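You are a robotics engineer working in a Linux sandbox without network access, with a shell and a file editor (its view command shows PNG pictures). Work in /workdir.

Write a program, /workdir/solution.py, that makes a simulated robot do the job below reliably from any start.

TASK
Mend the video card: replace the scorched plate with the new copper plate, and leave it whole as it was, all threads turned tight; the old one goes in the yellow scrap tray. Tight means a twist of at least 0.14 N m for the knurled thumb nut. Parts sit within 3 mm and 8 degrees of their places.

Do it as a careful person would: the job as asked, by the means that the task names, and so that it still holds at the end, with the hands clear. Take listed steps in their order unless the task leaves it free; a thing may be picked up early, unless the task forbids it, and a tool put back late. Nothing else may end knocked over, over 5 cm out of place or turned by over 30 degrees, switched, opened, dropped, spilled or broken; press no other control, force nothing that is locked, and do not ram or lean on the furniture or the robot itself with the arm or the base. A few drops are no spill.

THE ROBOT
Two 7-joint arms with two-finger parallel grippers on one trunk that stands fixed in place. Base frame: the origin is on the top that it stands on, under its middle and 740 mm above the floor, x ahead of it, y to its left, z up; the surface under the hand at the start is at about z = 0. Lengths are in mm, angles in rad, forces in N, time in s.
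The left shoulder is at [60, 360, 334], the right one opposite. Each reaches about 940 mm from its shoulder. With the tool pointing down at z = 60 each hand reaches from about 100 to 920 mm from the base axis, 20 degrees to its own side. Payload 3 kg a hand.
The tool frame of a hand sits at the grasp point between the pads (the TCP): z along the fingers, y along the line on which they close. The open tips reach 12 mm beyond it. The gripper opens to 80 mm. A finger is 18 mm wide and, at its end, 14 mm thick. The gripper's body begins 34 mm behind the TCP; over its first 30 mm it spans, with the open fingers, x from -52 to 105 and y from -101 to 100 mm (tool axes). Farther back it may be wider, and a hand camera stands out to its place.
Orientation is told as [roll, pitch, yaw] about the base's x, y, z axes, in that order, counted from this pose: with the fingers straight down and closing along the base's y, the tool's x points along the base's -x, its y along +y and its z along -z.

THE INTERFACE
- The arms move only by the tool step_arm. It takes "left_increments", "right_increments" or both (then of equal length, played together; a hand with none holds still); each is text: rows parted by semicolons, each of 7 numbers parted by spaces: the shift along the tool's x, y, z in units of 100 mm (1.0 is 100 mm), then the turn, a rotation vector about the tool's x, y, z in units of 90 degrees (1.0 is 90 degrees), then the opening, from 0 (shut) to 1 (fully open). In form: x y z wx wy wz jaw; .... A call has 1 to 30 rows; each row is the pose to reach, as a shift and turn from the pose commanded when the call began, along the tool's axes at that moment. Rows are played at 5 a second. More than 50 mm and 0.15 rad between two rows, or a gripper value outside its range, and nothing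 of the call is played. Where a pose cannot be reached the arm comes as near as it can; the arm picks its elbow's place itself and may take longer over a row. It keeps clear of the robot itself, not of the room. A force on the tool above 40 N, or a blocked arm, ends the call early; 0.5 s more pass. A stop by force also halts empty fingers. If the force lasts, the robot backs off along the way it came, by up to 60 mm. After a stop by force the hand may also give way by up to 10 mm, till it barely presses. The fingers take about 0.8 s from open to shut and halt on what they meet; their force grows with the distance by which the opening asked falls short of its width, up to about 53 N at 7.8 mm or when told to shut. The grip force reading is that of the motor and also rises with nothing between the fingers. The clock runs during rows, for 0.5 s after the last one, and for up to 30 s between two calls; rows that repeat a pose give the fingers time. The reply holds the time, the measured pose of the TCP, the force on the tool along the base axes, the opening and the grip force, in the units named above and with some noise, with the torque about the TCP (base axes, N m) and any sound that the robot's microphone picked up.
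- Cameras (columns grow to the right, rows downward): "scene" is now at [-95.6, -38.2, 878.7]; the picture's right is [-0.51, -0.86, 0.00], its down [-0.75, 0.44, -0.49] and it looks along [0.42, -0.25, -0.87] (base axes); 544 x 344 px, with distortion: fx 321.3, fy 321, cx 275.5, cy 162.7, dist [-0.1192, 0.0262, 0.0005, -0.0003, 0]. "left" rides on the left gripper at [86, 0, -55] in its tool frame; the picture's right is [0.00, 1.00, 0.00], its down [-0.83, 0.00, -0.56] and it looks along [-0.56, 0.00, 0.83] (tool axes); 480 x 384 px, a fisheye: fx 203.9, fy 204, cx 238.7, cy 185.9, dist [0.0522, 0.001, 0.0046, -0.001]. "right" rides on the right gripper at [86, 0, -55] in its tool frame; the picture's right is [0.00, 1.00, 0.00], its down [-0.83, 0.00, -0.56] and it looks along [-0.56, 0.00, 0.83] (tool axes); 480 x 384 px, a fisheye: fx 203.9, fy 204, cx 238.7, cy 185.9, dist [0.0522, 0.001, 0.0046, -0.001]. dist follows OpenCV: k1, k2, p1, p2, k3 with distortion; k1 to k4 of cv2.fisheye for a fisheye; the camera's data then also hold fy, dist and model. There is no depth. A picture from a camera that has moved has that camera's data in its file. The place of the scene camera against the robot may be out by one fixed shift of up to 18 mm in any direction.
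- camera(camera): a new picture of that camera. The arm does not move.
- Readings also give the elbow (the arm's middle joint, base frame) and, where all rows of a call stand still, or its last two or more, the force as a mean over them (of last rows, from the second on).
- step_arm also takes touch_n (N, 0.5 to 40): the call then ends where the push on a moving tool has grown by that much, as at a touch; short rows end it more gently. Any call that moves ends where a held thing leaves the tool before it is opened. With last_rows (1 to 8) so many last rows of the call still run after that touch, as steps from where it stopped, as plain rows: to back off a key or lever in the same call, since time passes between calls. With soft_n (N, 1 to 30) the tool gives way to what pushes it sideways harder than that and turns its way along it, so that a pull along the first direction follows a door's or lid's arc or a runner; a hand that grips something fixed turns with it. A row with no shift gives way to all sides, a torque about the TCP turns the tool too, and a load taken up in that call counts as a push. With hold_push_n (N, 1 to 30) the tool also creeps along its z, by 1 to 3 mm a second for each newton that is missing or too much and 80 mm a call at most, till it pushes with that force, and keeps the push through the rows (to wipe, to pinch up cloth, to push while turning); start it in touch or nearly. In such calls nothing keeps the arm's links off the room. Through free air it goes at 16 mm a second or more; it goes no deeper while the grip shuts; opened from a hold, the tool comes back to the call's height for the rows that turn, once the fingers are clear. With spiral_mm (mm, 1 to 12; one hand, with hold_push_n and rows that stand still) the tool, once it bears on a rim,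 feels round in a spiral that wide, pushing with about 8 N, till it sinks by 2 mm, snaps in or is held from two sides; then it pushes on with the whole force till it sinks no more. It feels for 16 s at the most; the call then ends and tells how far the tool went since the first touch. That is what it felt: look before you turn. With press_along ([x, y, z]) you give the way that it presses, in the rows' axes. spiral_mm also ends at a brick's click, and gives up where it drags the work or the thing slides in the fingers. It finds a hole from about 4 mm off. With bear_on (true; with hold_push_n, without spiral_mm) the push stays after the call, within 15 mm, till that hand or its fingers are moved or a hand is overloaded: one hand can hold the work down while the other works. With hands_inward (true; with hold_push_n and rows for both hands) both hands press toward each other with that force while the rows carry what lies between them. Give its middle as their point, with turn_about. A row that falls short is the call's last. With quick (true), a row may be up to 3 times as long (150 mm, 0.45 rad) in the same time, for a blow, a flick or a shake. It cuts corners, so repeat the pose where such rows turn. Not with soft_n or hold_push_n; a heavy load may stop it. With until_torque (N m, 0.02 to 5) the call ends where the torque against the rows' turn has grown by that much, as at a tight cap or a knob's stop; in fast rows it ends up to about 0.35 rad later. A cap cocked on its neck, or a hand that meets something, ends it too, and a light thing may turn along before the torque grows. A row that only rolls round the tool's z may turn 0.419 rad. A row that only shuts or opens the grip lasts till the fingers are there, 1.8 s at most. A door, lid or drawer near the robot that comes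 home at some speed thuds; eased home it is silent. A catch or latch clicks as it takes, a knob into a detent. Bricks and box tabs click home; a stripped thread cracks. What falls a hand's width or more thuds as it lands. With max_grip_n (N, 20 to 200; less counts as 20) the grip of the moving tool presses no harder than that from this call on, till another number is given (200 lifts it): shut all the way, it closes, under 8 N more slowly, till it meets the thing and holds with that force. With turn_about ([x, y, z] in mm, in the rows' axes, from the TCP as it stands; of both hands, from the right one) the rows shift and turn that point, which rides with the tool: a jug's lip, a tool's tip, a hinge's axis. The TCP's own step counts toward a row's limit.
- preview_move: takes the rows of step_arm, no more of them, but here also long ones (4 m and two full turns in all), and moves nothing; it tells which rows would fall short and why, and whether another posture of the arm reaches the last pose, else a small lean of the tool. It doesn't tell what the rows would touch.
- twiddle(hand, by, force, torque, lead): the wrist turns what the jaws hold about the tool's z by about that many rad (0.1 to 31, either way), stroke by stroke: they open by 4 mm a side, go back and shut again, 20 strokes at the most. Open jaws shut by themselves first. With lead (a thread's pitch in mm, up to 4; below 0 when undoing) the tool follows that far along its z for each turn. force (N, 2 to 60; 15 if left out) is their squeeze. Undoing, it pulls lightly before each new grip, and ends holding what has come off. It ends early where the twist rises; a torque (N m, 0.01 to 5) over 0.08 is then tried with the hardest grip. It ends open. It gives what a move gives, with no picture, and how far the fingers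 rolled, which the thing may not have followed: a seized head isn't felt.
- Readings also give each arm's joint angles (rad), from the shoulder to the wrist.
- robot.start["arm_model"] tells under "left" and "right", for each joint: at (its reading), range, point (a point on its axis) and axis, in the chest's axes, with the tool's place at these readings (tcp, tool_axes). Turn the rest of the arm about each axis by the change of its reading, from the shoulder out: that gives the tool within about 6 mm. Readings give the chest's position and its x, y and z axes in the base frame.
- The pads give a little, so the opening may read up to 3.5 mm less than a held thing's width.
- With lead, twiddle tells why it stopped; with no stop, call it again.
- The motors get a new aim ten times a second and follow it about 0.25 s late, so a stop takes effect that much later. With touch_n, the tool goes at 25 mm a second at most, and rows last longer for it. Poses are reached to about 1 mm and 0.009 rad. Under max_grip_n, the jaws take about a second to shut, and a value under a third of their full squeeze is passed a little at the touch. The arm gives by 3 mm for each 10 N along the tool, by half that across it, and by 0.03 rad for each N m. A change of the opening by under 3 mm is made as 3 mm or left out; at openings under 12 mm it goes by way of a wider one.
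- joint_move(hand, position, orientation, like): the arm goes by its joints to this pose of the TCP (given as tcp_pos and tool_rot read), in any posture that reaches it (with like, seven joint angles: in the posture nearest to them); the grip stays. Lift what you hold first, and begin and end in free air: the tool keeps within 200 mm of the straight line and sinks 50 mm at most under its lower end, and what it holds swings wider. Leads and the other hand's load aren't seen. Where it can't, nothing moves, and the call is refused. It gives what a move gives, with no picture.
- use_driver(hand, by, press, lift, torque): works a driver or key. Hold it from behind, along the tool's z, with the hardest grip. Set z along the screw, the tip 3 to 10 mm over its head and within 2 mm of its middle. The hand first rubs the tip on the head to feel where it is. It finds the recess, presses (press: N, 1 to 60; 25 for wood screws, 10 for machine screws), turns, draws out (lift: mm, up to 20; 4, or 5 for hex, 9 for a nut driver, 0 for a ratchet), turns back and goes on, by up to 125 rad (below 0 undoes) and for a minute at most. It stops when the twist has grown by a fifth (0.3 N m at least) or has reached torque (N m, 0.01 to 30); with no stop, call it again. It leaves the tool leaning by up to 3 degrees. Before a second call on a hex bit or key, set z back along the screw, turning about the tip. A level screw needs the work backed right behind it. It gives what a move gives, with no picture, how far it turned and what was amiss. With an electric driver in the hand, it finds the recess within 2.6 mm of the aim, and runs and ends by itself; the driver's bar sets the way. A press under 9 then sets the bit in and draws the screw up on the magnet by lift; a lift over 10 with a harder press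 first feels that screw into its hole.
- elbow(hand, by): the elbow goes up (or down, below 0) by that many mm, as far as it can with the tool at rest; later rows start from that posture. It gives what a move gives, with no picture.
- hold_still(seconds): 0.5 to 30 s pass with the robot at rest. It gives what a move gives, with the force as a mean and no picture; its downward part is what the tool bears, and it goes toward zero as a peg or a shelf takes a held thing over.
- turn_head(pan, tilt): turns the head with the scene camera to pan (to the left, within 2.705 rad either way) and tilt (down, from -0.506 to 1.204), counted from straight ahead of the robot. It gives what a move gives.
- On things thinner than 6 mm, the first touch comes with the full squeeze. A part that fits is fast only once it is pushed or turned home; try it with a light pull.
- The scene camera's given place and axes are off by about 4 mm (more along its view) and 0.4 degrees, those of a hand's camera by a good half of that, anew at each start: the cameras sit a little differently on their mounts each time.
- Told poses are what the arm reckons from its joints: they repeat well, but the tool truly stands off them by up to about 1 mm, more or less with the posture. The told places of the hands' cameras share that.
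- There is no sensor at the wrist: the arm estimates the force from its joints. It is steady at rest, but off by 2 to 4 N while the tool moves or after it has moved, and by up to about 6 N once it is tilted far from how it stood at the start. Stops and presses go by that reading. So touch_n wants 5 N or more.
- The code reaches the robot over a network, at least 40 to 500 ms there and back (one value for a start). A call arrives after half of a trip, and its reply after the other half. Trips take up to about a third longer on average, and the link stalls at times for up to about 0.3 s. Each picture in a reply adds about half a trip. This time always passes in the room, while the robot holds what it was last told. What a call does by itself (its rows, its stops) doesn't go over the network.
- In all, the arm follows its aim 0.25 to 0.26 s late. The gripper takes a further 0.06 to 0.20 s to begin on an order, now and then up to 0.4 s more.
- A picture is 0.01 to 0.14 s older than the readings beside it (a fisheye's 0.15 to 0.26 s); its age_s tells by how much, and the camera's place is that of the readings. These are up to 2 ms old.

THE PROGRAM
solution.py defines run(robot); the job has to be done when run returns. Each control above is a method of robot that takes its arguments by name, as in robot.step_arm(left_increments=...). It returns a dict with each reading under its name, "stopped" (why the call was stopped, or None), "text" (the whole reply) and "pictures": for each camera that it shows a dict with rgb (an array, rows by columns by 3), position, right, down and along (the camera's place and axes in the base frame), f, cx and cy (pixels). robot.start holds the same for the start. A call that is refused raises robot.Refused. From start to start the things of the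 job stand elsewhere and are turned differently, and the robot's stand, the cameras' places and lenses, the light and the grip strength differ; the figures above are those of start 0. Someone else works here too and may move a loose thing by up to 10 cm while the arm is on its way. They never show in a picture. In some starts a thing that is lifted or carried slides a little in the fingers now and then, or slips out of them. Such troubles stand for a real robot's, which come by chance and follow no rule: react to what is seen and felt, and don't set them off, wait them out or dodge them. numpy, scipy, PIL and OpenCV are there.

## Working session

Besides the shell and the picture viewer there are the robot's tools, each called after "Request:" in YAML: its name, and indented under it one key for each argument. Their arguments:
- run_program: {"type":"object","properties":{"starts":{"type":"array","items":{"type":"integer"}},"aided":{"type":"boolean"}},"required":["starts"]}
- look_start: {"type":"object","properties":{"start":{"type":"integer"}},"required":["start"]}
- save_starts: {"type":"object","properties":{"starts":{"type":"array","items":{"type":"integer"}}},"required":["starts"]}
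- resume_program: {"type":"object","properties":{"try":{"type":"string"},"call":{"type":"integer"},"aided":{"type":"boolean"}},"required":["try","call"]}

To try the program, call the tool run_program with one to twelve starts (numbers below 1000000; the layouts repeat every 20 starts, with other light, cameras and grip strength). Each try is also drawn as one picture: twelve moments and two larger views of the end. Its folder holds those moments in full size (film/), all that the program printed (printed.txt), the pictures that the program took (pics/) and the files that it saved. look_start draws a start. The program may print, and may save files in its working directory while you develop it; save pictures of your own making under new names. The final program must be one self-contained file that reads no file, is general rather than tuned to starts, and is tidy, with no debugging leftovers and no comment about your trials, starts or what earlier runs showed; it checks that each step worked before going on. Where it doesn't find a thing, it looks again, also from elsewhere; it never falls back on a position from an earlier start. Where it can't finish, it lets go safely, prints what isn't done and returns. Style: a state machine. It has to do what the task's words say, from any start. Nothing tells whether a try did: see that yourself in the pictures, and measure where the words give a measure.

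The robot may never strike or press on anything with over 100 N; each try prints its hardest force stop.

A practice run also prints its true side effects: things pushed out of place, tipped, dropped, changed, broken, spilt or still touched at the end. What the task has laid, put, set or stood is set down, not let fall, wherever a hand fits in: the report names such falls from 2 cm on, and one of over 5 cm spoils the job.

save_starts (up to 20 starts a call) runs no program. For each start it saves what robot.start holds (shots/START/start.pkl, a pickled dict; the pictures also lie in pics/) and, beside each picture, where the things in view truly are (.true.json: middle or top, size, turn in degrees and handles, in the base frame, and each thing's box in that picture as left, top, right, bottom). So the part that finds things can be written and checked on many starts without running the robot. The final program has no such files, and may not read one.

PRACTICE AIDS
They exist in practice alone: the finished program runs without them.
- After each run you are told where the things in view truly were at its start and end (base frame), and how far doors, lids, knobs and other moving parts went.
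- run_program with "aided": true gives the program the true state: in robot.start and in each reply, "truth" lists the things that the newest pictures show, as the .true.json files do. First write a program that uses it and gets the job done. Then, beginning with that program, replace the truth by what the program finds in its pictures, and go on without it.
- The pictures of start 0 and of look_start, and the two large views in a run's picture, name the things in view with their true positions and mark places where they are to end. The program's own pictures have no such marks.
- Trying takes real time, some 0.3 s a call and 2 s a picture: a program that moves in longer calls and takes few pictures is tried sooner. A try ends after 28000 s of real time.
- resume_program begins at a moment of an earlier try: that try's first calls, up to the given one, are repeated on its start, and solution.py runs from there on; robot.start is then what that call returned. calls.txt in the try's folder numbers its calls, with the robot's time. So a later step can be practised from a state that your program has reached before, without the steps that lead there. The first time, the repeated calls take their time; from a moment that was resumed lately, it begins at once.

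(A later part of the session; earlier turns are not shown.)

```bash
cd /workdir; sed -n 186,204p runs/025_start19/trace.txt | cut -c1-260; echo; sed -n 396,470p runs/025_start19/trace.txt | cut -c1-200
```

```text
   #154 picture 20 sink [340.0, -25.0, 10.0] y-90.0 t0; fan [340.0, 8.0, 22.0] y-90.0 t0; fan [340.0, -58.0, 22.0] y-90.0 t0; shroud [252.0, 201.0, 15.0] y-30.0 t0
  fit SINK 1 [340.33 -23.54  28.     0.    -0.   -90.31] q0.91 moved [-0.39 -0.03 -0.    0.   -0.    0.05]
== SCRAP_OLD_PLATE scorched plate right t318
  plans 25 4.9s [ 0.55 -0.08  0.67  2.86  0.15  0.35 -0.49] slack 2.3
   #155 t324 r joint_move  [255.5, -10.9, 118.8] [0.026, 0.054, 1.574] F [0.5, 0.6, 0.1] Mz 0.01 w 79.8 ([0.726, 0.033, 0.33, 2.688, -0.033, 0.483, -0.489], 'dev 0.12') stops so far: 1, the hardest at 40 N
   #156 t326 r joint_move  [195.4, -28.3, 115.0] [-0.003, -0.002, 1.569] F [0.1, 1.0, 1.6] Mz -0.06 w 79.8 ([0.559, -0.082, 0.661, 2.859, 0.14, 0.349, -0.483], 'dev 0.01') stops so far: 1, the hardest at 40 N
   #158 t327 r rows5  [195.5, -28.2, 54.3] [-0.002, 0.0, 1.571] F [-1.6, -1.3, 3.4] Mz 0.18 w 50.8  stops so far: 1, the hardest at 40 N
   #159 picture 21 scorched [195.0, -30.0, 17.0] y-90.0 t0; tray [316.0, -318.0, 12.0] y-90.0 t0
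  fit OLD_PLATE 1 [194.79 -27.27  20.     0.    -0.   -90.38] q0.90 moved [-1.19 -0.19  0.    0.    0.   -0.18]
   #160 t329 r rows1  [195.1, -27.1, 41.9] [-0.002, 0.0, 1.562] F [-1.2, -0.1, 3.0] Mz 0.21 w 50.8  stops so far: 1, the hardest at 40 N
   #161 t330 r rows5 {'touch_n': 7} [194.6, -27.5, 27.6] [-0.002, 0.0, 1.562] F [-0.7, -0.4, 2.7] Mz 0.14 w 50.8  stops so far: 1, the hardest at 40 N
   #162 t336 r rows3 {'max_grip_n': 200} [193.5, -27.4, 27.8] [0.0, 0.0, 1.566] F [-2.8, -0.5, 4.3] Mz 0.14 w 41.6  stops so far: 1, the hardest at 40 N
   #163 t338 r rows6 {'touch_n': 14} [193.5, -27.4, 27.8] [-0.002, 0.002, 1.566] F [-2.2, -0.3, 2.8] Mz 0.14 w 41.6  stops so far: 1, the hardest at 40 N | stopped in row 2 (right hand): the force on the tool changed by as much as was asked; the commanded pose
   #164 t339 r rows1 {'touch_n': 5.0} [193.5, -27.4, 27.8] [0.0, 0.002, 1.566] F [1.3, -0.8, 2.9] Mz 0.14 w 41.6  stops so far: 1, the hardest at 40 N | stopped in row 1 (right hand): the force on the tool changed by as much as was asked; the commanded pose no
   #165 t340 r rows3  [194.7, -26.8, 27.6] [0.0, 0.002, 1.566] F [0.4, -1.9, 1.6] Mz 0.07 w 51.4  stops so far: 1, the hardest at 40 N
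   #166 t343 r rows10  [194.9, -27.6, 115.4] [0.0, 0.002, 1.566] F [1.0, -0.9, -1.3] Mz -0.05 w 51.4  stops so far: 1, the hardest at 40 N
PRINT Trouble at "put the scorched plate in the tray": the scorched plate does not come away.
== RECOVER scorched plate right t343
   #167 t344 r rows3  [194.9, -27.6, 115.3] [0.0, 0.002, 1.566] F [1.1, -0.9, -1.3] Mz -0.1 w 62.6  stops so far: 1, the hardest at 40 N

  insert True over -0.80 [-0.15  0.63 -0.8  -0.25 -0.14 -0.01]
   #314 t570 r rows3  [195.8, 57.3, 72.5] [-0.005, 0.0, -2.098] F [-0.1, 0.6, 3.8] Mz 0.13 w 37.4  stops so far: 1, the hardest at 40 N
   #315 t572 r rows6  [195.3, 58.1, 114.8] [-0.004, 0.0, -2.098] F [1.0, 0.1, -1.0] Mz -0.11 w 37.4  stops so far: 1, the hardest at 40 N
   #316 picture 49 nut [195.0, 56.0, 68.0] y3.0 t0; nut [308.0, -189.0, 12.0] y5.0 t0
  fit NUT 1 [ 195.03   57.35   81.      0.     -0.   -150.19] q0.88 moved [ 0.3   0.05  0.    0.    0.   -0.  ]
== TIGHTEN_NUT second nut right t572
  plans 6 0.3s [-0.06  0.4   1.21  2.56 -0.75  0.57 -2.53] slack 23.6
   #317 t574 r joint_move  [195.5, 57.0, 114.6] [0.0, 0.002, -1.963] F [1.1, -0.2, 0.0] Mz -0.01 w 37.4 ([-0.066, 0.41, 1.213, 2.555, -0.763, 0.571, -2.524], 'dev 0.01') stops so far: 1, the hardest a
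   #319 t575 r rows3  [195.6, 57.1, 114.7] [0.0, 0.002, -1.965] F [0.8, -0.1, 0.0] Mz 0.0 w 37.4  stops so far: 1, the hardest at 40 N
   #320 picture 50 nut [195.0, 56.0, 68.0] y3.0 t0; nut [308.0, -189.0, 12.0] y5.0 t0
  fit NUT 1 [ 195.06   57.78   81.      0.     -0.   -150.19] q0.75 moved [ 0.06 -0.31  0.    0.    0.   -0.  ]
   #321 t576 r rows1  [195.1, 57.8, 103.0] [0.0, 0.0, -1.965] F [0.7, -1.5, 2.5] Mz 0.11 w 37.4  stops so far: 1, the hardest at 40 N
   #322 t579 r rows9 {'touch_n': 7} [195.3, 57.6, 72.9] [0.0, 0.002, -1.965] F [0.8, 0.6, 2.4] Mz 0.14 w 37.4  stops so far: 1, the hardest at 40 N
   #323 t583 r rows12 {'max_grip_n': 32, 'until_torque': 0.24} [194.0, 55.9, 72.6] [-0.002, 0.001, 0.386] F [-2.9, -4.7, 1.0] Mz 0.14 w 18.5  stops so far: 1, the hardest at 40 N
   #324 t585 r rows3  [194.0, 55.8, 72.5] [-0.002, 0.002, 0.382] F [1.0, 0.1, 0.3] Mz 0.15 w 31.8  stops so far: 1, the hardest at 40 N
   #325 t588 r rows12  [195.2, 57.3, 72.8] [0.0, 0.004, -1.962] F [-0.9, -0.8, 0.4] Mz 0.04 w 31.8  stops so far: 1, the hardest at 40 N
   #326 t592 r rows12 {'max_grip_n': 32, 'until_torque': 0.24} [194.2, 55.7, 72.1] [-0.002, 0.004, 0.387] F [-4.1, -4.8, 1.5] Mz 0.09 w 18.5  stops so far: 1, the hardest at 40 N
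   #327 t594 r rows3  [194.1, 55.7, 72.0] [0.0, 0.003, 0.384] F [0.6, -0.3, 0.9] Mz 0.08 w 31.5  stops so far: 1, the hardest at 40 N
   #328 t597 r rows12  [196.1, 57.9, 72.6] [0.0, 0.002, -1.956] F [-0.2, -1.2, 1.3] Mz -0.02 w 31.5  stops so far: 1, the hardest at 40 N
   #329 t602 r rows12 {'max_grip_n': 32, 'until_torque': 0.24} [193.6, 55.8, 72.1] [-0.002, 0.004, 0.383] F [-2.9, -4.1, 3.0] Mz 0.06 w 18.5  stops so far: 1, the hardest at 40 N
   #330 t604 r rows3  [193.5, 55.8, 72.0] [-0.002, 0.004, 0.378] F [1.8, 1.0, 1.8] Mz 0.06 w 32.5  stops so far: 1, the hardest at 40 N
   #331 t607 r rows12  [195.5, 57.3, 71.4] [0.0, 0.003, -1.957] F [-0.4, -0.9, 0.5] Mz 0.11 w 32.5  stops so far: 1, the hardest at 40 N
   #332 t610 r rows12 {'max_grip_n': 32, 'until_torque': 0.24} [193.4, 55.7, 71.4] [-0.002, 0.003, 0.388] F [-4.5, -4.6, 2.9] Mz 0.02 w 18.5  stops so far: 1, the hardest at 40 N
   #333 t612 r rows3  [193.4, 55.6, 71.4] [-0.002, 0.003, 0.384] F [0.3, 0.3, 1.2] Mz 0.04 w 32.5  stops so far: 1, the hardest at 40 N
   #334 t615 r rows12  [194.9, 57.5, 72.0] [-0.002, 0.002, -1.957] F [0.4, -0.5, 1.3] Mz -0.06 w 32.5  stops so far: 1, the hardest at 40 N
   #335 t621 r rows12 {'max_grip_n': 32, 'until_torque': 0.24} [194.2, 55.9, 71.3] [-0.002, 0.0, 0.38] F [-2.6, -7.1, 3.9] Mz 0.09 w 18.5  stops so far: 1, the hardest at 40 N
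   #336 t623 r rows3  [194.2, 55.9, 71.3] [0.0, 0.0, 0.375] F [1.3, -1.3, 2.9] Mz 0.08 w 32.5  stops so far: 1, the hardest at 40 N
   #337 t626 r rows12  [194.9, 57.8, 71.2] [0.0, 0.003, -1.96] F [0.1, 0.9, 0.1] Mz -0.01 w 32.5  stops so far: 1, the hardest at 40 N
   #338 t631 r rows12 {'max_grip_n': 32, 'until_torque': 0.24} [193.6, 55.6, 70.5] [-0.001, 0.002, 0.386] F [-2.3, -3.1, 3.2] Mz -0.08 w 18.5  stops so far: 1, the hardest at 40 N
   #339 t633 r rows3  [193.6, 55.6, 70.5] [-0.002, 0.0, 0.381] F [1.6, 1.6, 2.0] Mz -0.07 w 32.5  stops so far: 1, the hardest at 40 N
   #340 t636 r rows12  [195.5, 57.2, 70.9] [0.002, 0.005, -1.96] F [-1.7, -1.5, 1.8] Mz -0.06 w 32.5  stops so far: 1, the hardest at 40 N
   #341 t641 r rows12 {'max_grip_n': 32, 'until_torque': 0.24} [193.8, 55.5, 70.6] [-0.003, 0.002, 0.384] F [-2.5, -4.2, 1.3] Mz -0.04 w 18.5  stops so far: 1, the hardest at 40 N
   #342 t643 r rows3  [193.8, 55.5, 70.6] [-0.002, 0.002, 0.381] F [1.8, 0.4, 0.2] Mz -0.05 w 32.5  stops so far: 1, the hardest at 40 N
   #343 t646 r rows12  [195.9, 57.2, 70.9] [-0.002, 0.003, -1.962] F [-0.3, -0.5, 1.2] Mz 0.02 w 32.5  stops so far: 1, the hardest at 40 N
   #344 t651 r rows12 {'max_grip_n': 32, 'until_torque': 0.24} [193.9, 56.0, 70.2] [-0.002, -0.002, 0.387] F [-3.1, -6.6, 4.6] Mz 0.05 w 18.5  stops so far: 1, the hardest at 40 N
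   #345 t653 r rows3  [193.9, 55.9, 70.2] [-0.002, -0.002, 0.382] F [1.1, -0.8, 3.3] Mz 0.06 w 32.5  stops so far: 1, the hardest at 40 N
   #346 t656 r rows12  [195.1, 57.4, 70.1] [0.0, 0.005, -1.958] F [0.0, -0.9, 1.3] Mz 0.0 w 32.5  stops so far: 1, the hardest at 40 N
   #347 t660 r rows12 {'max_grip_n': 32, 'until_torque': 0.24} [193.9, 55.8, 69.8] [-0.002, 0.0, 0.384] F [-3.6, -6.6, 2.5] Mz 0.03 w 18.5  stops so far: 1, the hardest at 40 N
   #348 t662 r rows3  [193.8, 55.7, 69.7] [-0.002, 0.0, 0.379] F [0.7, -0.9, 0.9] Mz 0.05 w 32.5  stops so far: 1, the hardest at 40 N
   #349 t665 r rows12  [194.9, 57.4, 69.7] [-0.002, -0.003, -1.96] F [-0.4, -1.0, 1.6] Mz 0.04 w 32.5  stops so far: 1, the hardest at 40 N
   #350 t668 r rows12 {'max_grip_n': 32, 'until_torque': 0.24} [195.0, 55.0, 69.1] [-0.002, -0.001, 1.449] F [-0.8, -0.3, 1.9] Mz -0.04 w 18.5  stops so far: 1, the hardest at 40 N | stopped in row 10
   #351 t670 r rows3 {'max_grip_n': 32} [194.8, 55.0, 69.1] [-0.002, -0.002, 1.314] F [-0.3, -0.8, 3.7] Mz 0.23 w 18.5  stops so far: 1, the hardest at 40 N
   #352 t671 r rows3  [194.8, 55.0, 69.0] [-0.002, -0.002, 1.313] F [-0.2, -0.4, 2.8] Mz 0.03 w 32.5  stops so far: 1, the hardest at 40 N
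   #353 t674 r rows10  [195.2, 57.9, 69.0] [0.002, 0.003, -1.95] F [0.3, -0.1, 1.8] Mz 0.02 w 32.5  stops so far: 1, the hardest at 40 N
   #354 t676 r rows12 {'max_grip_n': 32, 'until_torque': 0.24} [196.1, 58.1, 69.1] [0.002, 0.002, -2.002] F [0.9, 1.3, 1.8] Mz 0.06 w 18.5  stops so far: 1, the hardest at 40 N | stopped in row 3 (rig
   #355 t677 r rows3 {'max_grip_n': 32} [196.2, 57.9, 69.1] [0.002, 0.001, -2.138] F [0.6, -0.6, 2.8] Mz 0.22 w 19.2  stops so far: 1, the hardest at 40 N
   #356 t678 r rows3  [196.2, 57.9, 69.0] [0.002, 0.002, -2.148] F [0.0, 1.0, 0.8] Mz -0.04 w 32.2  stops so far: 1, the hardest at 40 N
   #357 t680 r rows3  [195.1, 57.2, 69.3] [0.004, 0.002, -1.962] F [-1.1, -0.6, 2.0] Mz 0.02 w 32.2  stops so far: 1, the hardest at 40 N
   #358 t682 r rows12 {'max_grip_n': 32, 'until_torque': 0.24} [194.1, 54.8, 68.8] [0.004, 0.002, -2.204] F [-1.6, -10.1, 3.4] Mz 0.0 w 19.2  stops so far: 1, the hardest at 40 N | stopped in row 3 (r
   #359 t683 r rows3 {'max_grip_n': 32} [194.9, 56.1, 68.8] [0.004, 0.002, -2.346] F [-2.4, -6.6, 3.3] Mz 0.11 w 19.9  stops so far: 1, the hardest at 40 N
   #360 t685 r rows3  [194.9, 56.0, 68.8] [0.004, 0.002, -2.347] F [0.0, -1.0, 1.8] Mz -0.08 w 31.8  stops so far: 1, the hardest at 40 N
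   #361 t686 r rows3  [196.8, 60.6, 68.7] [0.003, 0.002, -1.963] F [-0.9, -0.3, 1.3] Mz 0.05 w 31.8  stops so far: 1, the hardest at 40 N
   #362 t688 r rows12 {'max_grip_n': 32, 'until_torque': 0.24} [198.0, 59.4, 68.8] [0.002, 0.003, -2.292] F [-1.9, 0.0, 0.6] Mz -0.11 w 19.9  stops so far: 1, the hardest at 40 N | stopped in row 4 (r
   #363 t690 r rows3 {'max_grip_n': 32} [199.1, 59.8, 68.7] [0.0, 0.004, -2.432] F [3.2, -1.7, 1.7] Mz 0.24 w 19.9  stops so far: 1, the hardest at 40 N
   #364 t691 r rows3  [198.0, 59.9, 68.7] [0.0, 0.004, -2.432] F [0.9, -0.8, 0.9] Mz 0.05 w 31.8  stops so far: 1, the hardest at 40 N
   #365 t693 r rows4  [195.9, 57.5, 68.5] [-0.004, -0.002, -1.958] F [1.0, -0.4, 1.0] Mz 0.01 w 31.8  stops so far: 1, the hardest at 40 N
   #366 t695 r rows12 {'max_grip_n': 32, 'until_torque': 0.24} [195.4, 56.8, 68.4] [0.002, 0.0, -2.122] F [-2.1, -7.6, 1.7] Mz -0.26 w 19.2  stops so far: 1, the hardest at 40 N | stopped in row 3 (ri
   #367 t697 r rows3 {'max_grip_n': 32} [196.2, 57.4, 68.6] [0.0, 0.0, -2.257] F [1.1, -1.7, 1.2] Mz 0.07 w 18.5  stops so far: 1, the hardest at 40 N
   #368 t698 r rows3  [196.2, 57.4, 68.6] [0.0, 0.0, -2.26] F [0.6, -1.3, 1.4] Mz -0.02 w 31.5  stops so far: 1, the hardest at 40 N
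   #369 t700 r rows3  [195.8, 58.1, 68.2] [0.002, 0.0, -1.955] F [0.7, -0.2, 2.6] Mz 0.03 w 31.5  stops so far: 1, the hardest at 40 N
   #370 t702 r rows12 {'max_grip_n': 32, 'until_torque': 0.24} [196.5, 57.7, 68.4] [0.004, 0.003, -2.45] F [-3.1, -4.9, 4.6] Mz -0.02 w 19.9  stops so far: 1, the hardest at 40 N | stopped in row 4 (r
   #371 t703 r rows3 {'max_grip_n': 32} [198.0, 58.1, 68.4] [0.003, 0.003, -2.59] F [3.6, -1.5, 2.1] Mz 0.34 w 19.9  stops so far: 1, the hardest at 40 N
   #372 t705 r rows3  [197.1, 58.2, 68.2] [0.003, 0.004, -2.601] F [0.5, 0.5, 1.0] Mz 0.06 w 31.8  stops so far: 1, the hardest at 40 N
   #373 t706 r rows4  [195.9, 57.8, 68.3] [0.0, 0.0, -1.962] F [0.9, -1.7, 1.5] Mz -0.04 w 31.8  stops so far: 1, the hardest at 40 N
   #374 t708 r rows12 {'max_grip_n': 32, 'until_torque': 0.24} [196.2, 57.5, 68.5] [0.005, 0.0, -2.307] F [0.2, -0.3, 2.6] Mz 0.17 w 19.2  stops so far: 1, the hardest at 40 N | stopped in row 3 (righ
   #375 t709 r rows3 {'max_grip_n': 32} [196.8, 57.5, 68.5] [0.003, 0.0, -2.451] F [-0.6, 0.3, 2.9] Mz 0.36 w 19.6  stops so far: 1, the hardest at 40 N
   #376 t711 r rows3  [196.9, 57.5, 68.5] [0.004, 0.0, -2.454] F [-0.6, 1.5, 1.3] Mz 0.05 w 31.8  stops so far: 1, the hardest at 40 N
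   #377 t713 r rows4  [195.3, 57.4, 68.5] [-0.004, -0.004, -1.96] F [1.6, -0.3, -0.1] Mz 0.06 w 31.8  stops so far: 1, the hardest at 40 N
   #378 t714 r rows12 {'max_grip_n': 32, 'until_torque': 0.24} [196.1, 57.3, 68.5] [0.004, -0.002, -2.323] F [0.5, 1.0, 1.1] Mz 0.13 w 18.9  stops so far: 1, the hardest at 40 N | stopped in row 3 (ri
   #379 t716 r rows3 {'max_grip_n': 32} [195.3, 56.5, 68.5] [0.003, 0.0, -2.457] F [-0.7, 0.1, 1.6] Mz 0.23 w 19.6  stops so far: 1, the hardest at 40 N
   #380 t718 r rows3  [195.3, 56.5, 68.5] [0.004, 0.0, -2.468] F [-1.2, -0.1, 0.9] Mz 0.11 w 31.5  stops so far: 1, the hardest at 40 N
   #381 t719 r rows4  [194.2, 56.8, 68.6] [-0.002, -0.002, -1.96] F [-0.8, 0.3, 1.9] Mz 0.09 w 31.5  stops so far: 1, the hardest at 40 N
   #382 t721 r rows12 {'max_grip_n': 32, 'until_torque': 0.24} [194.8, 55.5, 68.5] [0.002, -0.002, -1.998] F [-1.0, -8.9, 5.6] Mz -0.29 w 19.6  stops so far: 1, the hardest at 40 N | stopped in row 3 
   #383 t722 r rows3 {'max_grip_n': 32} [195.4, 56.9, 68.3] [0.001, -0.002, -2.14] F [-0.2, -0.7, 0.7] Mz 0.16 w 19.2  stops so far: 1, the hardest at 40 N
   #384 t724 r rows3  [195.4, 56.9, 68.3] [0.002, -0.001, -2.141] F [-0.8, -0.2, 0.7] Mz 0.03 w 32.2  stops so far: 1, the hardest at 40 N
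```

```bash
cd /workdir; grep -n "^==\|slide\|PRINT\|insert" runs/023_start0/trace.txt | tail -22; n=$(grep -n "TIGHTEN" runs/023_start0/trace.txt | head -1 | cut -d: -f1); sed -n "$n,+75p" runs/023_start0/trace.txt | cut -c1-170
```

```text
379:== SEAT_COOLER shroud right t641
418:  slide 0.74 [  0.27  -0.     0.44 180.    -0.    -0.08]
432:  slide 0.22 [   0.48    0.      0.45 -180.      0.     -0.03]
442:  insert False over 22.45 [-0.07  0.1  22.45 -0.17 -0.27 -0.1 ]
443:PRINT Trouble at "put the heat sink and the shroud back": the shroud does not go into its place.
444:== RECOVER shroud right t730
453:== SEAT_COOLER shroud right t743
493:  slide 0.89 [  0.34   0.     0.65   0.   179.81   0.  ]
504:  slide 0.44 [  0.23   0.     0.96   0.   179.88   0.  ]
513:  insert True over -0.16 [-0.18  0.1  -0.16  0.11 -0.01 -0.07]
518:== SET_NUT second nut right t830
534:  slide 2.22 [  -0.6     0.     -7.18   -0.   -173.12   -0.  ]
539:  slide 1.32 [  -0.6     0.     -7.18   -0.   -173.12   -0.  ]
548:  insert True over 1.00 [-0.86 -0.4   1.    0.28 -0.23 -0.26]
553:== TIGHTEN_NUT second nut right t884
620:== SET_NUT first nut right t1026
636:  slide 1.52 [  0.24   0.    -7.8   90.   155.88   0.  ]
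641:  slide 1.31 [  0.24   0.    -7.8   90.   155.88   0.  ]
647:  insert True over 0.40 [-0.67 -1.28  0.4  -0.24  0.19 -0.19]
652:== TIGHTEN_NUT first nut right t1077
775:== INSPECT None right t1280
801:PRINT The card is mended.
== TIGHTEN_NUT second nut right t884
  plans 26 3.5s [-0.54  0.33  1.48  2.73  2.4  -0.5  -1.53] slack 3.0
   #465 t891 r joint_move  [298.2, -74.0, 140.6] [0.281, 0.027, -0.647] F [-2.0, -1.0, -0.6] Mz -0.17 w 38.5 ([-0.328, -0.653, 1.482, 2.827, 1.511, 0.592, 0.485], 'dev 0.
   #466 t894 r joint_move  [376.8, -26.4, 196.1] [0.459, -0.358, -0.091] F [-0.6, -1.1, -0.6] Mz 0.03 w 38.5 ([-0.475, -0.325, 1.497, 2.623, 1.756, 0.192, -0.583], 'dev 0
   #467 t896 r joint_move  [451.9, -69.2, 237.7] [0.078, -0.63, 0.429] F [-1.0, -1.9, -0.1] Mz -0.07 w 38.5 ([-0.59, 0.037, 1.47, 2.414, 2.039, -0.243, -1.705], 'dev 0.04
   #468 t898 r joint_move  [244.9, -195.4, 115.1] [-0.002, -0.007, 0.002] F [-0.8, -0.9, -0.7] Mz -0.19 w 38.5 ([-0.518, 0.288, 1.452, 2.724, 2.459, -0.475, -1.592], 'dev
   #470 t900 r rows3  [245.3, -194.9, 115.2] [-0.002, -0.004, 0.005] F [-0.6, 0.2, -0.7] Mz -0.21 w 38.5  stops so far: 2
   #471 picture 45 nut [245.0, -194.0, 68.0] y113.0 t0; nut [361.0, -396.0, 12.0] y-2.0 t0
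  fit NUT 1 [ 245.84 -194.8    81.     -0.     -0.    -89.71] q1.00 moved [-0.06  0.46 -0.    0.   -0.    0.  ]
   #472 t902 r rows1  [245.2, -194.9, 103.4] [-0.002, -0.002, 0.005] F [-1.6, -0.9, 1.1] Mz -0.05 w 38.5  stops so far: 2
   #473 t904 r rows9 {'touch_n': 7} [245.3, -194.9, 73.0] [-0.002, 0.0, 0.004] F [-2.0, -0.2, 0.0] Mz -0.11 w 38.5  stops so far: 2
   #474 t910 r rows12 {'max_grip_n': 28, 'until_torque': 0.24} [244.5, -193.9, 72.9] [0.0, -0.002, 2.356] F [-3.7, 2.6, -0.3] Mz -0.18 w 18.5  stops so far: 2
   #475 t912 r rows3  [244.5, -193.9, 72.9] [0.0, -0.002, 2.353] F [-1.4, -1.8, -0.5] Mz -0.15 w 32.5  stops so far: 2
  stroke 3.93 turns 0.63 twist -0.18 -0.15 0
   #476 t915 r rows12  [245.3, -194.7, 73.0] [0.0, -0.005, 0.009] F [-1.3, -1.3, -0.8] Mz 0.04 w 32.5  stops so far: 2
   #477 t919 r rows12 {'max_grip_n': 28, 'until_torque': 0.24} [244.6, -193.9, 72.5] [0.0, 0.0, 2.358] F [-4.2, 0.0, 0.8] Mz -0.19 w 18.5  stops so far: 2
   #478 t921 r rows3  [245.0, -195.1, 72.6] [0.0, 0.0, 2.358] F [-1.4, -0.3, -0.1] Mz -0.11 w 32.5  stops so far: 2
  stroke 3.93 turns 1.25 twist -0.19 -0.11 0
   #479 t924 r rows12  [245.4, -194.9, 71.7] [0.002, 0.0, 0.014] F [-1.6, -0.4, -0.2] Mz -0.15 w 32.5  stops so far: 2
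   #480 t929 r rows12 {'max_grip_n': 28, 'until_torque': 0.24} [244.6, -193.4, 71.3] [0.0, -0.002, 2.351] F [-4.9, 2.7, 0.3] Mz -0.21 w 18.5  stops so far: 2
   #481 t930 r rows3  [245.0, -195.0, 71.3] [0.0, -0.002, 2.361] F [-1.1, 0.3, 0.1] Mz -0.24 w 32.5  stops so far: 2
  stroke 3.94 turns 1.88 twist -0.21 -0.24 0
   #482 t934 r rows12  [245.5, -194.8, 71.6] [-0.002, -0.002, 0.01] F [-2.1, -0.2, 0.2] Mz -0.05 w 32.5  stops so far: 2
   #483 t938 r rows12 {'max_grip_n': 28, 'until_torque': 0.24} [244.6, -193.7, 71.0] [0.0, -0.004, 2.356] F [-4.0, 3.0, 0.6] Mz -0.09 w 18.5  stops so far: 2
   #484 t940 r rows3  [244.6, -193.7, 70.9] [0.0, -0.002, 2.36] F [-1.9, -1.5, 0.1] Mz -0.11 w 32.5  stops so far: 2
  stroke 3.93 turns 2.50 twist -0.09 -0.11 0
   #485 t943 r rows12  [245.8, -194.3, 71.1] [0.0, 0.004, 0.012] F [-1.3, -1.4, -0.9] Mz -0.16 w 32.5  stops so far: 2
   #486 t948 r rows12 {'max_grip_n': 28, 'until_torque': 0.24} [244.4, -193.6, 70.7] [0.0, 0.0, 2.356] F [-7.5, 1.7, 3.6] Mz -0.08 w 18.5  stops so far: 2
   #487 t950 r rows3  [244.4, -193.6, 70.6] [0.0, 0.0, 2.356] F [-0.3, -0.9, -1.0] Mz -0.14 w 32.5  stops so far: 2
  stroke 3.93 turns 3.13 twist -0.08 -0.14 0
   #488 t953 r rows12  [245.3, -194.5, 70.9] [0.0, -0.003, 0.012] F [-1.9, -1.3, -0.2] Mz -0.3 w 32.5  stops so far: 2
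   #489 t956 r rows12 {'max_grip_n': 28, 'until_torque': 0.24} [245.3, -194.2, 70.8] [0.0, 0.0, -0.443] F [-1.4, -1.3, -0.9] Mz -0.05 w 18.5  stops so far: 2 | stopped in
   #490 t957 r rows3  [245.4, -194.2, 70.8] [0.0, -0.002, -0.44] F [-2.5, 0.0, 0.1] Mz 0.03 w 32.5  stops so far: 2
  stroke 0.45 turns 3.20 twist -0.05 0.03 1
   #491 t959 r rows4  [245.0, -195.5, 70.2] [0.002, -0.001, 0.014] F [-0.4, -0.7, -1.1] Mz -0.17 w 32.5  stops so far: 2
   #492 t964 r rows12 {'max_grip_n': 45, 'until_torque': 0.24} [244.7, -194.1, 70.0] [-0.002, -0.002, 2.363] F [-5.7, 9.7, -0.6] Mz -0.22 w 19.9  stops so far: 2
   #493 t967 r rows3  [244.8, -194.1, 69.9] [0.0, 0.0, 2.361] F [-1.3, -0.5, 0.2] Mz -0.1 w 31.9  stops so far: 2
  stroke 3.93 turns 3.83 twist -0.22 -0.10 0
   #494 t970 r rows12  [245.2, -194.4, 70.7] [0.004, 0.0, 0.016] F [-1.0, -0.4, 1.1] Mz -0.23 w 31.9  stops so far: 2
   #495 t976 r rows12 {'max_grip_n': 28, 'until_torque': 0.24} [244.4, -193.5, 69.4] [0.0, -0.002, 2.358] F [-6.2, 5.7, -1.3] Mz -0.28 w 19.9  stops so far: 2
   #496 t978 r rows3  [244.4, -193.5, 69.4] [0.0, -0.001, 2.349] F [-1.5, -0.1, -0.3] Mz -0.18 w 31.9  stops so far: 2
  stroke 3.93 turns 4.45 twist -0.28 -0.18 0
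   #497 t982 r rows12  [245.7, -194.9, 69.8] [0.003, 0.0, 0.017] F [-2.0, -0.7, -0.3] Mz -0.04 w 31.9  stops so far: 2
   #498 t986 r rows12 {'max_grip_n': 28, 'until_torque': 0.24} [244.3, -193.2, 69.2] [0.0, -0.003, 2.354] F [-7.7, 4.7, 0.1] Mz -0.1 w 19.9  stops so far: 2
   #499 t989 r rows3  [244.3, -193.1, 69.1] [0.002, -0.004, 2.346] F [-1.5, -1.1, -0.3] Mz -0.16 w 31.9  stops so far: 2
  stroke 3.93 turns 5.08 twist -0.10 -0.16 0
   #500 t992 r rows12  [245.4, -194.8, 69.1] [0.0, 0.003, 0.018] F [-1.3, -0.9, 0.1] Mz -0.21 w 31.9  stops so far: 2
   #501 t995 r rows12 {'max_grip_n': 28, 'until_torque': 0.24} [244.9, -194.6, 68.9] [-0.004, 0.002, -1.597] F [-2.1, 0.8, 0.3] Mz -0.19 w 19.8  stops so far: 2 | stopped
   #502 t997 r rows3  [244.9, -194.6, 68.8] [-0.003, 0.002, -1.593] F [-1.4, -2.0, 0.3] Mz -0.18 w 31.8  stops so far: 2
  stroke 1.60 turns 5.33 twist -0.19 -0.18 1
   #503 t999 r rows7  [245.2, -194.8, 69.2] [0.0, -0.004, 0.01] F [-2.1, -0.2, 0.2] Mz -0.11 w 31.8  stops so far: 2
   #504 t1004 r rows12 {'max_grip_n': 45, 'until_torque': 0.24} [244.6, -193.7, 68.8] [0.002, 0.0, 2.354] F [-5.3, 0.2, 4.5] Mz -0.23 w 19.7  stops so far: 2
   #505 t1006 r rows3  [244.6, -193.8, 68.8] [0.0, -0.002, 2.344] F [-1.3, -1.4, -1.3] Mz -0.24 w 31.7  stops so far: 2
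  stroke 3.93 turns 5.96 twist -0.23 -0.24 0
   #506 t1010 r rows12  [245.1, -194.4, 68.9] [0.0, -0.003, 0.012] F [-2.1, -1.2, -0.5] Mz -0.09 w 31.7  stops so far: 2
   #507 t1012 r rows12 {'max_grip_n': 28, 'until_torque': 0.24} [245.5, -194.9, 68.9] [-0.002, -0.005, -0.957] F [1.0, -2.4, -1.0] Mz -0.11 w 19.2  stops so far: 2 | stop
   #508 t1014 r rows3  [245.6, -194.9, 68.8] [0.0, -0.007, -0.955] F [-1.3, -0.6, -1.0] Mz -0.05 w 32.2  stops so far: 2
  stroke 0.96 turns 6.11 twist -0.11 -0.05 1
   #509 t1016 r rows5  [244.8, -194.3, 68.5] [0.0, -0.002, 0.014] F [-1.8, -1.3, -1.3] Mz -0.22 w 32.2  stops so far: 2
   #510 t1018 r rows12 {'max_grip_n': 45, 'until_torque': 0.24} [244.2, -194.0, 68.5] [-0.003, -0.002, -0.154] F [-2.3, 0.7, -0.8] Mz -0.18 w 18.5  stops so far: 2 | stop
   #511 t1020 r rows3  [244.2, -194.0, 68.4] [-0.004, -0.003, -0.15] F [-0.8, -0.3, -0.5] Mz -0.19 w 32.5  stops so far: 2
  stroke 0.16 turns 6.14 twist -0.18 -0.19 2
   #512 t1021 r rows3  [245.5, -194.2, 68.4] [0.0, 0.004, 0.011] F [-0.4, -0.9, -0.3] Mz -0.06 w 32.5  stops so far: 2
   #513 t1023 r rows12 {'max_grip_n': 45, 'until_torque': 0.24} [245.0, -194.1, 68.4] [-0.003, 0.002, -0.258] F [0.1, -0.4, 2.7] Mz -0.56 w 18.5  stops so far: 2 | stoppe
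   #514 t1025 r rows3  [245.0, -194.1, 68.3] [-0.004, 0.0, -0.244] F [-1.1, -0.3, 0.0] Mz -0.22 w 32.5  stops so far: 2
  stroke 0.26 turns 6.18 twist -0.56 -0.22 3
   #515 t1026 r rows3  [245.2, -194.4, 68.3] [0.003, -0.003, 0.023] F [-1.7, -1.1, -1.4] Mz -0.15 w 32.5  stops so far: 2
== SET_NUT first nut right t1026
   #516 t1028 r rows3  [245.6, -194.9, 114.9] [0.003, -0.006, 0.018] F [-1.4, -0.1, -1.2] Mz -0.14 w 32.5  stops so far: 2
  plans 5 5.6s [-0.81  0.27  0.81  2.5   2.73 -0.5   0.35] slack 1.5
   #517 t1035 r joint_move  [299.4, -177.6, 111.7] [0.115, -0.079, -0.073] F [-2.6, -1.8, -1.5] Mz 0.02 w 32.5 ([-0.578, 0.347, 1.442, 2.693, 2.197, -0.417, -1.363], 'dev
   #518 t1037 r joint_move  [338.9, -281.8, 107.8] [0.071, -0.01, -1.37] F [-1.5, 0.4, -1.1] Mz -0.13 w 32.5 ([-0.672, 0.262, 1.147, 2.634, 2.443, -0.419, -0.674], 'dev 0
   #519 t1039 r joint_move  [348.9, -384.1, 115.0] [0.063, 0.009, -2.662] F [-1.4, -0.8, 0.1] Mz -0.08 w 32.5 ([-0.763, 0.201, 0.853, 2.578, 2.649, -0.445, 0.045], 'dev 0
   #520 t1040 r joint_move  [361.1, -394.8, 115.0] [0.002, 0.002, 3.136] F [-2.0, -0.2, -1.0] Mz -0.22 w 32.5 ([-0.805, 0.264, 0.805, 2.498, 2.73, -0.494, 0.356], 'dev 0.
   #522 t1043 r rows5  [361.1, -395.4, 57.5] [0.0, 0.0, 3.14] F [-0.9, -0.3, 1.1] Mz 0.06 w 38.5  stops so far: 2
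   #523 picture 46 nut [245.0, -194.0, 64.0] y53.0 t0; nut [361.0, -396.0, 12.0] y-2.0 t0
```

```bash
cd /workdir; sed -n 245,304p runs/025_start19/trace.txt | cut -c1-220; cat dev/rl.py
```

```text
== SCRAP_OLD_PLATE scorched plate right t386
  plans 3 2.5s [ 0.41  0.27  0.83  2.44  2.75 -0.35 -0.01] slack 12.8
   #199 t391 r joint_move  [400.0, -140.0, 203.1] [0.403, 0.218, -1.023] F [-0.6, -1.7, 1.0] Mz -0.05 w 80.1 ([-0.426, -0.559, 1.105, 2.8, 1.435, 0.625, 0.555], 'dev 0.04') stops so far: 1, the hardest at 40 N
   #200 t392 r joint_move  [391.3, -61.6, 209.6] [0.558, 0.384, -1.105] F [1.2, -0.4, 1.9] Mz 0.08 w 80.1 ([-0.093, -0.244, 0.967, 2.679, 1.868, 0.258, 0.356], 'dev 0.03') stops so far: 1, the hardest at 40 N
   #201 t394 r joint_move  [326.6, -28.8, 167.1] [0.377, 0.417, -1.361] F [0.2, -1.0, 2.7] Mz 0.06 w 80.1 ([0.096, 0.01, 0.955, 2.552, 2.36, -0.042, 0.122], 'dev 0.06') stops so far: 1, the hardest at 40 N
   #202 t395 r joint_move  [194.7, -28.7, 115.2] [0.0, 0.202, -1.571] F [2.6, -1.4, 1.9] Mz 0.16 w 80.1 ([0.389, 0.276, 0.862, 2.447, 2.724, -0.349, 0.024], 'dev 0.03') stops so far: 1, the hardest at 40 N
   #204 t397 r rows5  [195.3, -29.0, 56.1] [0.002, 0.2, -1.571] F [0.9, -0.8, 0.6] Mz 0.13 w 51.1  stops so far: 1, the hardest at 40 N
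   #205 picture 30 scorched [195.0, -30.0, 17.0] y-90.0 t0; tray [316.0, -318.0, 12.0] y-90.0 t0
  fit OLD_PLATE 1 [194.82 -28.86  20.27  -0.     0.   -91.02] q0.95 moved [ 0.38 -0.19  0.   -0.    0.   -0.97]
   #206 t398 r rows1  [195.1, -28.7, 43.8] [0.002, 0.201, -1.588] F [0.3, -0.5, 1.4] Mz 0.19 w 51.1  stops so far: 1, the hardest at 40 N
   #207 t400 r rows5 {'touch_n': 7} [195.2, -28.9, 29.3] [0.002, 0.201, -1.588] F [1.0, 0.6, 1.3] Mz 0.2 w 51.1  stops so far: 1, the hardest at 40 N
   #208 t402 r rows3 {'max_grip_n': 200} [194.7, -28.8, 29.2] [0.003, 0.201, -1.586] F [1.5, 0.5, 1.2] Mz 0.16 w 38.8  stops so far: 1, the hardest at 40 N
   #209 t404 r rows6 {'touch_n': 14} [194.8, -29.5, 53.0] [0.002, 0.201, -1.588] F [0.8, -1.1, -1.9] Mz -0.11 w 38.8  stops so far: 1, the hardest at 40 N
   #210 picture 31 scorched [195.0, -30.0, 41.0] y-90.0 t1; tray [316.0, -318.0, 12.0] y-90.0 t0
  fit OLD_PLATE 1 [194.71 -29.06  45.05   0.07  -0.03 -90.82] q1.00 moved [-0.5  -0.12  0.99 -0.05  0.03  0.19]
  slide 1.12 [ -1.84   0.     8.74   0.   168.48   0.  ]
  plans 6 0.1s [ 0.81  0.37  0.48  2.47  2.51 -0.18  0.3 ] slack 11.7
   #212 t410 r rows23  [315.8, -317.6, 53.4] [0.0, 0.202, -1.579] F [-0.7, 1.5, 0.9] Mz -0.01 w 38.8  stops so far: 1, the hardest at 40 N
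   #213 picture 32 scorched [316.0, -318.0, 41.0] y-90.0 t1; tray [316.0, -318.0, 12.0] y-90.0 t0
  fit TRAY 1 [ 315.62 -316.96   23.43   -0.      0.     -0.35] q0.79 moved [-0.22  0.03  0.   -0.    0.   -0.1 ]
   #214 t412 r rows5 {'touch_n': 6} [315.9, -317.0, 28.9] [0.0, 0.202, -1.579] F [-0.4, -1.5, 2.2] Mz 0.08 w 38.8  stops so far: 1, the hardest at 40 N
   #215 t414 r rows11 {'touch_n': 6} [316.3, -317.2, 18.9] [0.002, 0.202, -1.579] F [-0.3, -1.3, 1.7] Mz 0.09 w 38.8  stops so far: 1, the hardest at 40 N | stopped in row 6 (right hand): the force on the tool changed by
   #216 t415 r rows3  [316.3, -317.2, 18.9] [0.002, 0.202, -1.579] F [-0.3, -1.5, 1.8] Mz 0.08 w 51.1  stops so far: 1, the hardest at 40 N
   #217 t418 r rows12  [315.4, -317.0, 115.3] [0.002, 0.202, -1.579] F [0.4, 0.1, -1.3] Mz -0.24 w 51.1  stops so far: 1, the hardest at 40 N
   #218 picture 33 scorched [316.0, -318.0, 7.0] y-90.0 t0; tray [316.0, -318.0, 12.0] y-90.0 t0
  fit OLD_PLATE 1 [ 316.28 -317.47   10.      0.13   -0.04  -90.17] q1.00 moved [ 0.23 -0.04  0.   -0.    0.    0.33]
== FIT_NEW_PLATE copper plate right t418
  plans 19 2.0s [-0.02  0.33  1.58  2.78  2.38 -0.49  0.71] slack 3.0
   #219 t422 r joint_move  [335.8, -251.5, 121.4] [0.154, 0.246, -1.355] F [-0.3, -1.9, 0.6] Mz -0.05 w 51.1 ([-1.206, 0.503, 1.649, 2.721, 2.257, -0.379, -0.55], 'dev 0.01') stops so far: 1, the hardest at 40 N
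   #220 t423 r joint_move  [269.5, -181.4, 117.0] [0.019, 0.192, -1.445] F [2.2, -1.8, 2.3] Mz 0.09 w 51.1 ([-0.815, 0.457, 1.637, 2.747, 2.271, -0.421, -0.094], 'dev 0.03') stops so far: 1, the hardest at 40 N
   #221 t425 r joint_move  [191.5, -142.8, 114.5] [-0.033, 0.087, -1.517] F [2.5, -1.2, 0.6] Mz -0.03 w 51.1 ([-0.412, 0.393, 1.606, 2.761, 2.327, -0.456, 0.305], 'dev 0.01') stops so far: 1, the hardest at 40 N
   #222 t426 r joint_move  [114.2, -131.4, 115.1] [-0.002, 0.0, -1.592] F [1.5, -1.7, 1.9] Mz 0.01 w 51.1 ([-0.017, 0.33, 1.58, 2.777, 2.381, -0.487, 0.712], 'dev 0.00') stops so far: 1, the hardest at 40 N
   #224 t428 r rows5  [113.2, -134.6, 52.8] [-0.003, 0.002, -1.59] F [-0.4, -0.8, 2.6] Mz -0.05 w 51.1  stops so far: 1, the hardest at 40 N
   #225 picture 34 copper [113.0, -136.0, 16.0] y-91.0 t0
  fit NEW_PLATE 1 [ 113.28 -135.2    19.     -0.     -0.     -1.72] q0.59 moved [-0.23 -0.68  0.   -0.   -0.   -0.65]
   #226 t430 r rows1  [113.0, -135.0, 40.7] [-0.005, 0.0, -1.601] F [0.3, -0.3, 1.4] Mz -0.02 w 51.1  stops so far: 1, the hardest at 40 N
   #227 t431 r rows5 {'touch_n': 7} [113.1, -135.2, 26.7] [-0.003, 0.002, -1.599] F [0.8, -0.9, 1.8] Mz 0.07 w 51.1  stops so far: 1, the hardest at 40 N
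   #228 t433 r rows3 {'max_grip_n': 200} [113.1, -135.4, 26.7] [-0.003, 0.0, -1.599] F [0.9, -0.7, 1.8] Mz 0.09 w 38.8  stops so far: 1, the hardest at 40 N
   #229 t435 r rows7 {'touch_n': 14} [113.1, -135.4, 53.0] [-0.003, 0.0, -1.599] F [-0.2, -0.1, 0.0] Mz -0.01 w 38.8  stops so far: 1, the hardest at 40 N
   #230 picture 35 copper [113.0, -136.0, 42.0] y-91.0 t0
  fit NEW_PLATE 1 [ 113.01 -135.43   45.53    0.03    0.1    -1.9 ] q0.93 moved [-0.07 -0.24  0.23  0.03 -0.07 -0.29]
  slide 0.34 [   0.2     0.      7.7  -127.28 -127.28    0.  ]
  plans 3 0.1s [ 0.65  0.3   0.97  2.87  1.97 -0.27  1.23] slack 3.0
   #232 t439 r rows14  [194.9, -29.0, 51.2] [0.0, -0.002, -1.573] F [-0.4, -1.0, 0.6] Mz 0.05 w 38.8  stops so far: 1, the hardest at 40 N
   #233 picture 36 copper [195.0, -30.0, 40.0] y-90.0 t0
  fit NEW_PLATE 1 [194.89 -28.19  44.45  -0.05  -0.07  -0.35] q0.77 moved [-0.01  0.62  0.95  0.06 -0.07 -0.22]
  slide 1.16 [   0.2     0.      7.7  -127.28 -127.28    0.  ]
   #234 t441 r rows4 {'touch_n': 7} [195.3, -29.2, 34.7] [0.0, -0.002, -1.573] F [-0.2, 0.4, 4.1] Mz 0.25 w 38.8  stops so far: 1, the hardest at 40 N
   #235 t442 r rows3  [194.5, -28.3, 34.9] [0.0, -0.002, -1.573] F [1.5, 0.3, 1.5] Mz 0.15 w 38.8  stops so far: 1, the hardest at 40 N
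   #236 t444 r rows3  [195.4, -28.6, 34.6] [0.0, 0.0, -1.573] F [-0.1, -0.6, 1.1] Mz 0.13 w 38.8  stops so far: 1, the hardest at 40 N
   #237 t445 r rows3  [194.4, -28.3, 34.6] [0.0, -0.002, -1.573] F [0.6, -0.6, 1.4] Mz 0.12 w 38.8  stops so far: 1, the hardest at 40 N
   #238 t446 r rows3  [195.7, -29.1, 34.8] [0.0, -0.002, -1.573] F [-0.3, 0.2, 0.7] Mz 0.09 w 38.8  stops so far: 1, the hardest at 40 N
   #239 t447 r rows3  [194.4, -28.9, 34.7] [0.002, 0.005, -1.579] F [0.5, 0.0, 0.3] Mz 0.12 w 38.8  stops so far: 1, the hardest at 40 N
   #240 t449 r rows7 {'touch_n': 5.0} [195.0, -29.2, 30.5] [0.002, 0.005, -1.579] F [-0.8, -0.8, 0.4] Mz 0.11 w 38.8  stops so far: 1, the hardest at 40 N | stopped in row 5 (right hand): the force on the tool changed by
   #241 t460 r rows3 {'hold_push_n': 5.0, 'spiral_mm': 3} [194.9, -29.2, 27.8] [-0.004, -0.002, -1.571] F [0.3, 0.7, 4.2] Mz 0.13 w 38.8  the right tool went since the first touch: [-0.1, -0.4, -0.1] | stops so far: 1, t
  insert True over 0.10 [-0.1  -0.55  0.1  -0.11  0.23  0.18]
   #242 t462 r rows3  [194.8, -29.2, 27.7] [-0.004, -0.002, -1.571] F [-0.1, 1.2, 2.5] Mz 0.12 w 51.1  stops so far: 1, the hardest at 40 N
   #243 t464 r rows10  [195.0, -29.3, 115.0] [-0.004, -0.002, -1.571] F [0.1, -1.1, -0.3] Mz -0.03 w 51.1  stops so far: 1, the hardest at 40 N
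   #244 picture 37 copper [195.0, -30.0, 17.0] y-90.0 t0
  fit NEW_PLATE 1 [194.83 -28.97  20.    -0.    -0.     0.18] q0.80 moved [-0.14 -0.51  0.   -0.   -0.    0.37]
exec(open('/workdir/dev/vlib.py').read())
def views(run):
    out=[]; W={}
    for l in pickle.load(open(f'/workdir/runs/{run}/log.pkl','rb')):
        if l['cam']!='scene' and l['tool'][2,3]>250: W.setdefault(l['cam'],[]).append(white_of(l['pic']))
        v=View(l['pic'],np.zeros(6) if l['shift'] is None else l['shift'],l['tool'],l['width'] or 80,l['white'] if l.get('white') is not None else np.median(W.get(l['cam'],[np.ones(3)]),0)); v.raw=l['pic']['rgb']; v.truth=l['truth']; v.state=l['state']; v.n=l['n']; out.append(v)
    return out
def tagged(v,i,sc=1):
    im=cv2.resize(v.raw[:,:,::-1],None,fx=sc,fy=sc,interpolation=cv2.INTER_CUBIC); cv2.putText(im,'%d %s'%(i,v.state),(5,20),0,0.6,(0,255,255),1); return im
if __name__=='__main__' and len(sys.argv)>2 and sys.argv[0].endswith('rl.py'):
    V=views(sys.argv[1]); idx=eval(sys.argv[2]); sc=float(sys.argv[3]) if len(sys.argv)>3 else 1
    sheet([tagged(V[i],i,sc) for i in idx],int(sys.argv[4]) if len(sys.argv)>4 else 4)
```

```bash
cd /workdir; python3 dev/rl.py 025_start19 "[21,30,31,36]" 2 2
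```

```text
(no output)
```

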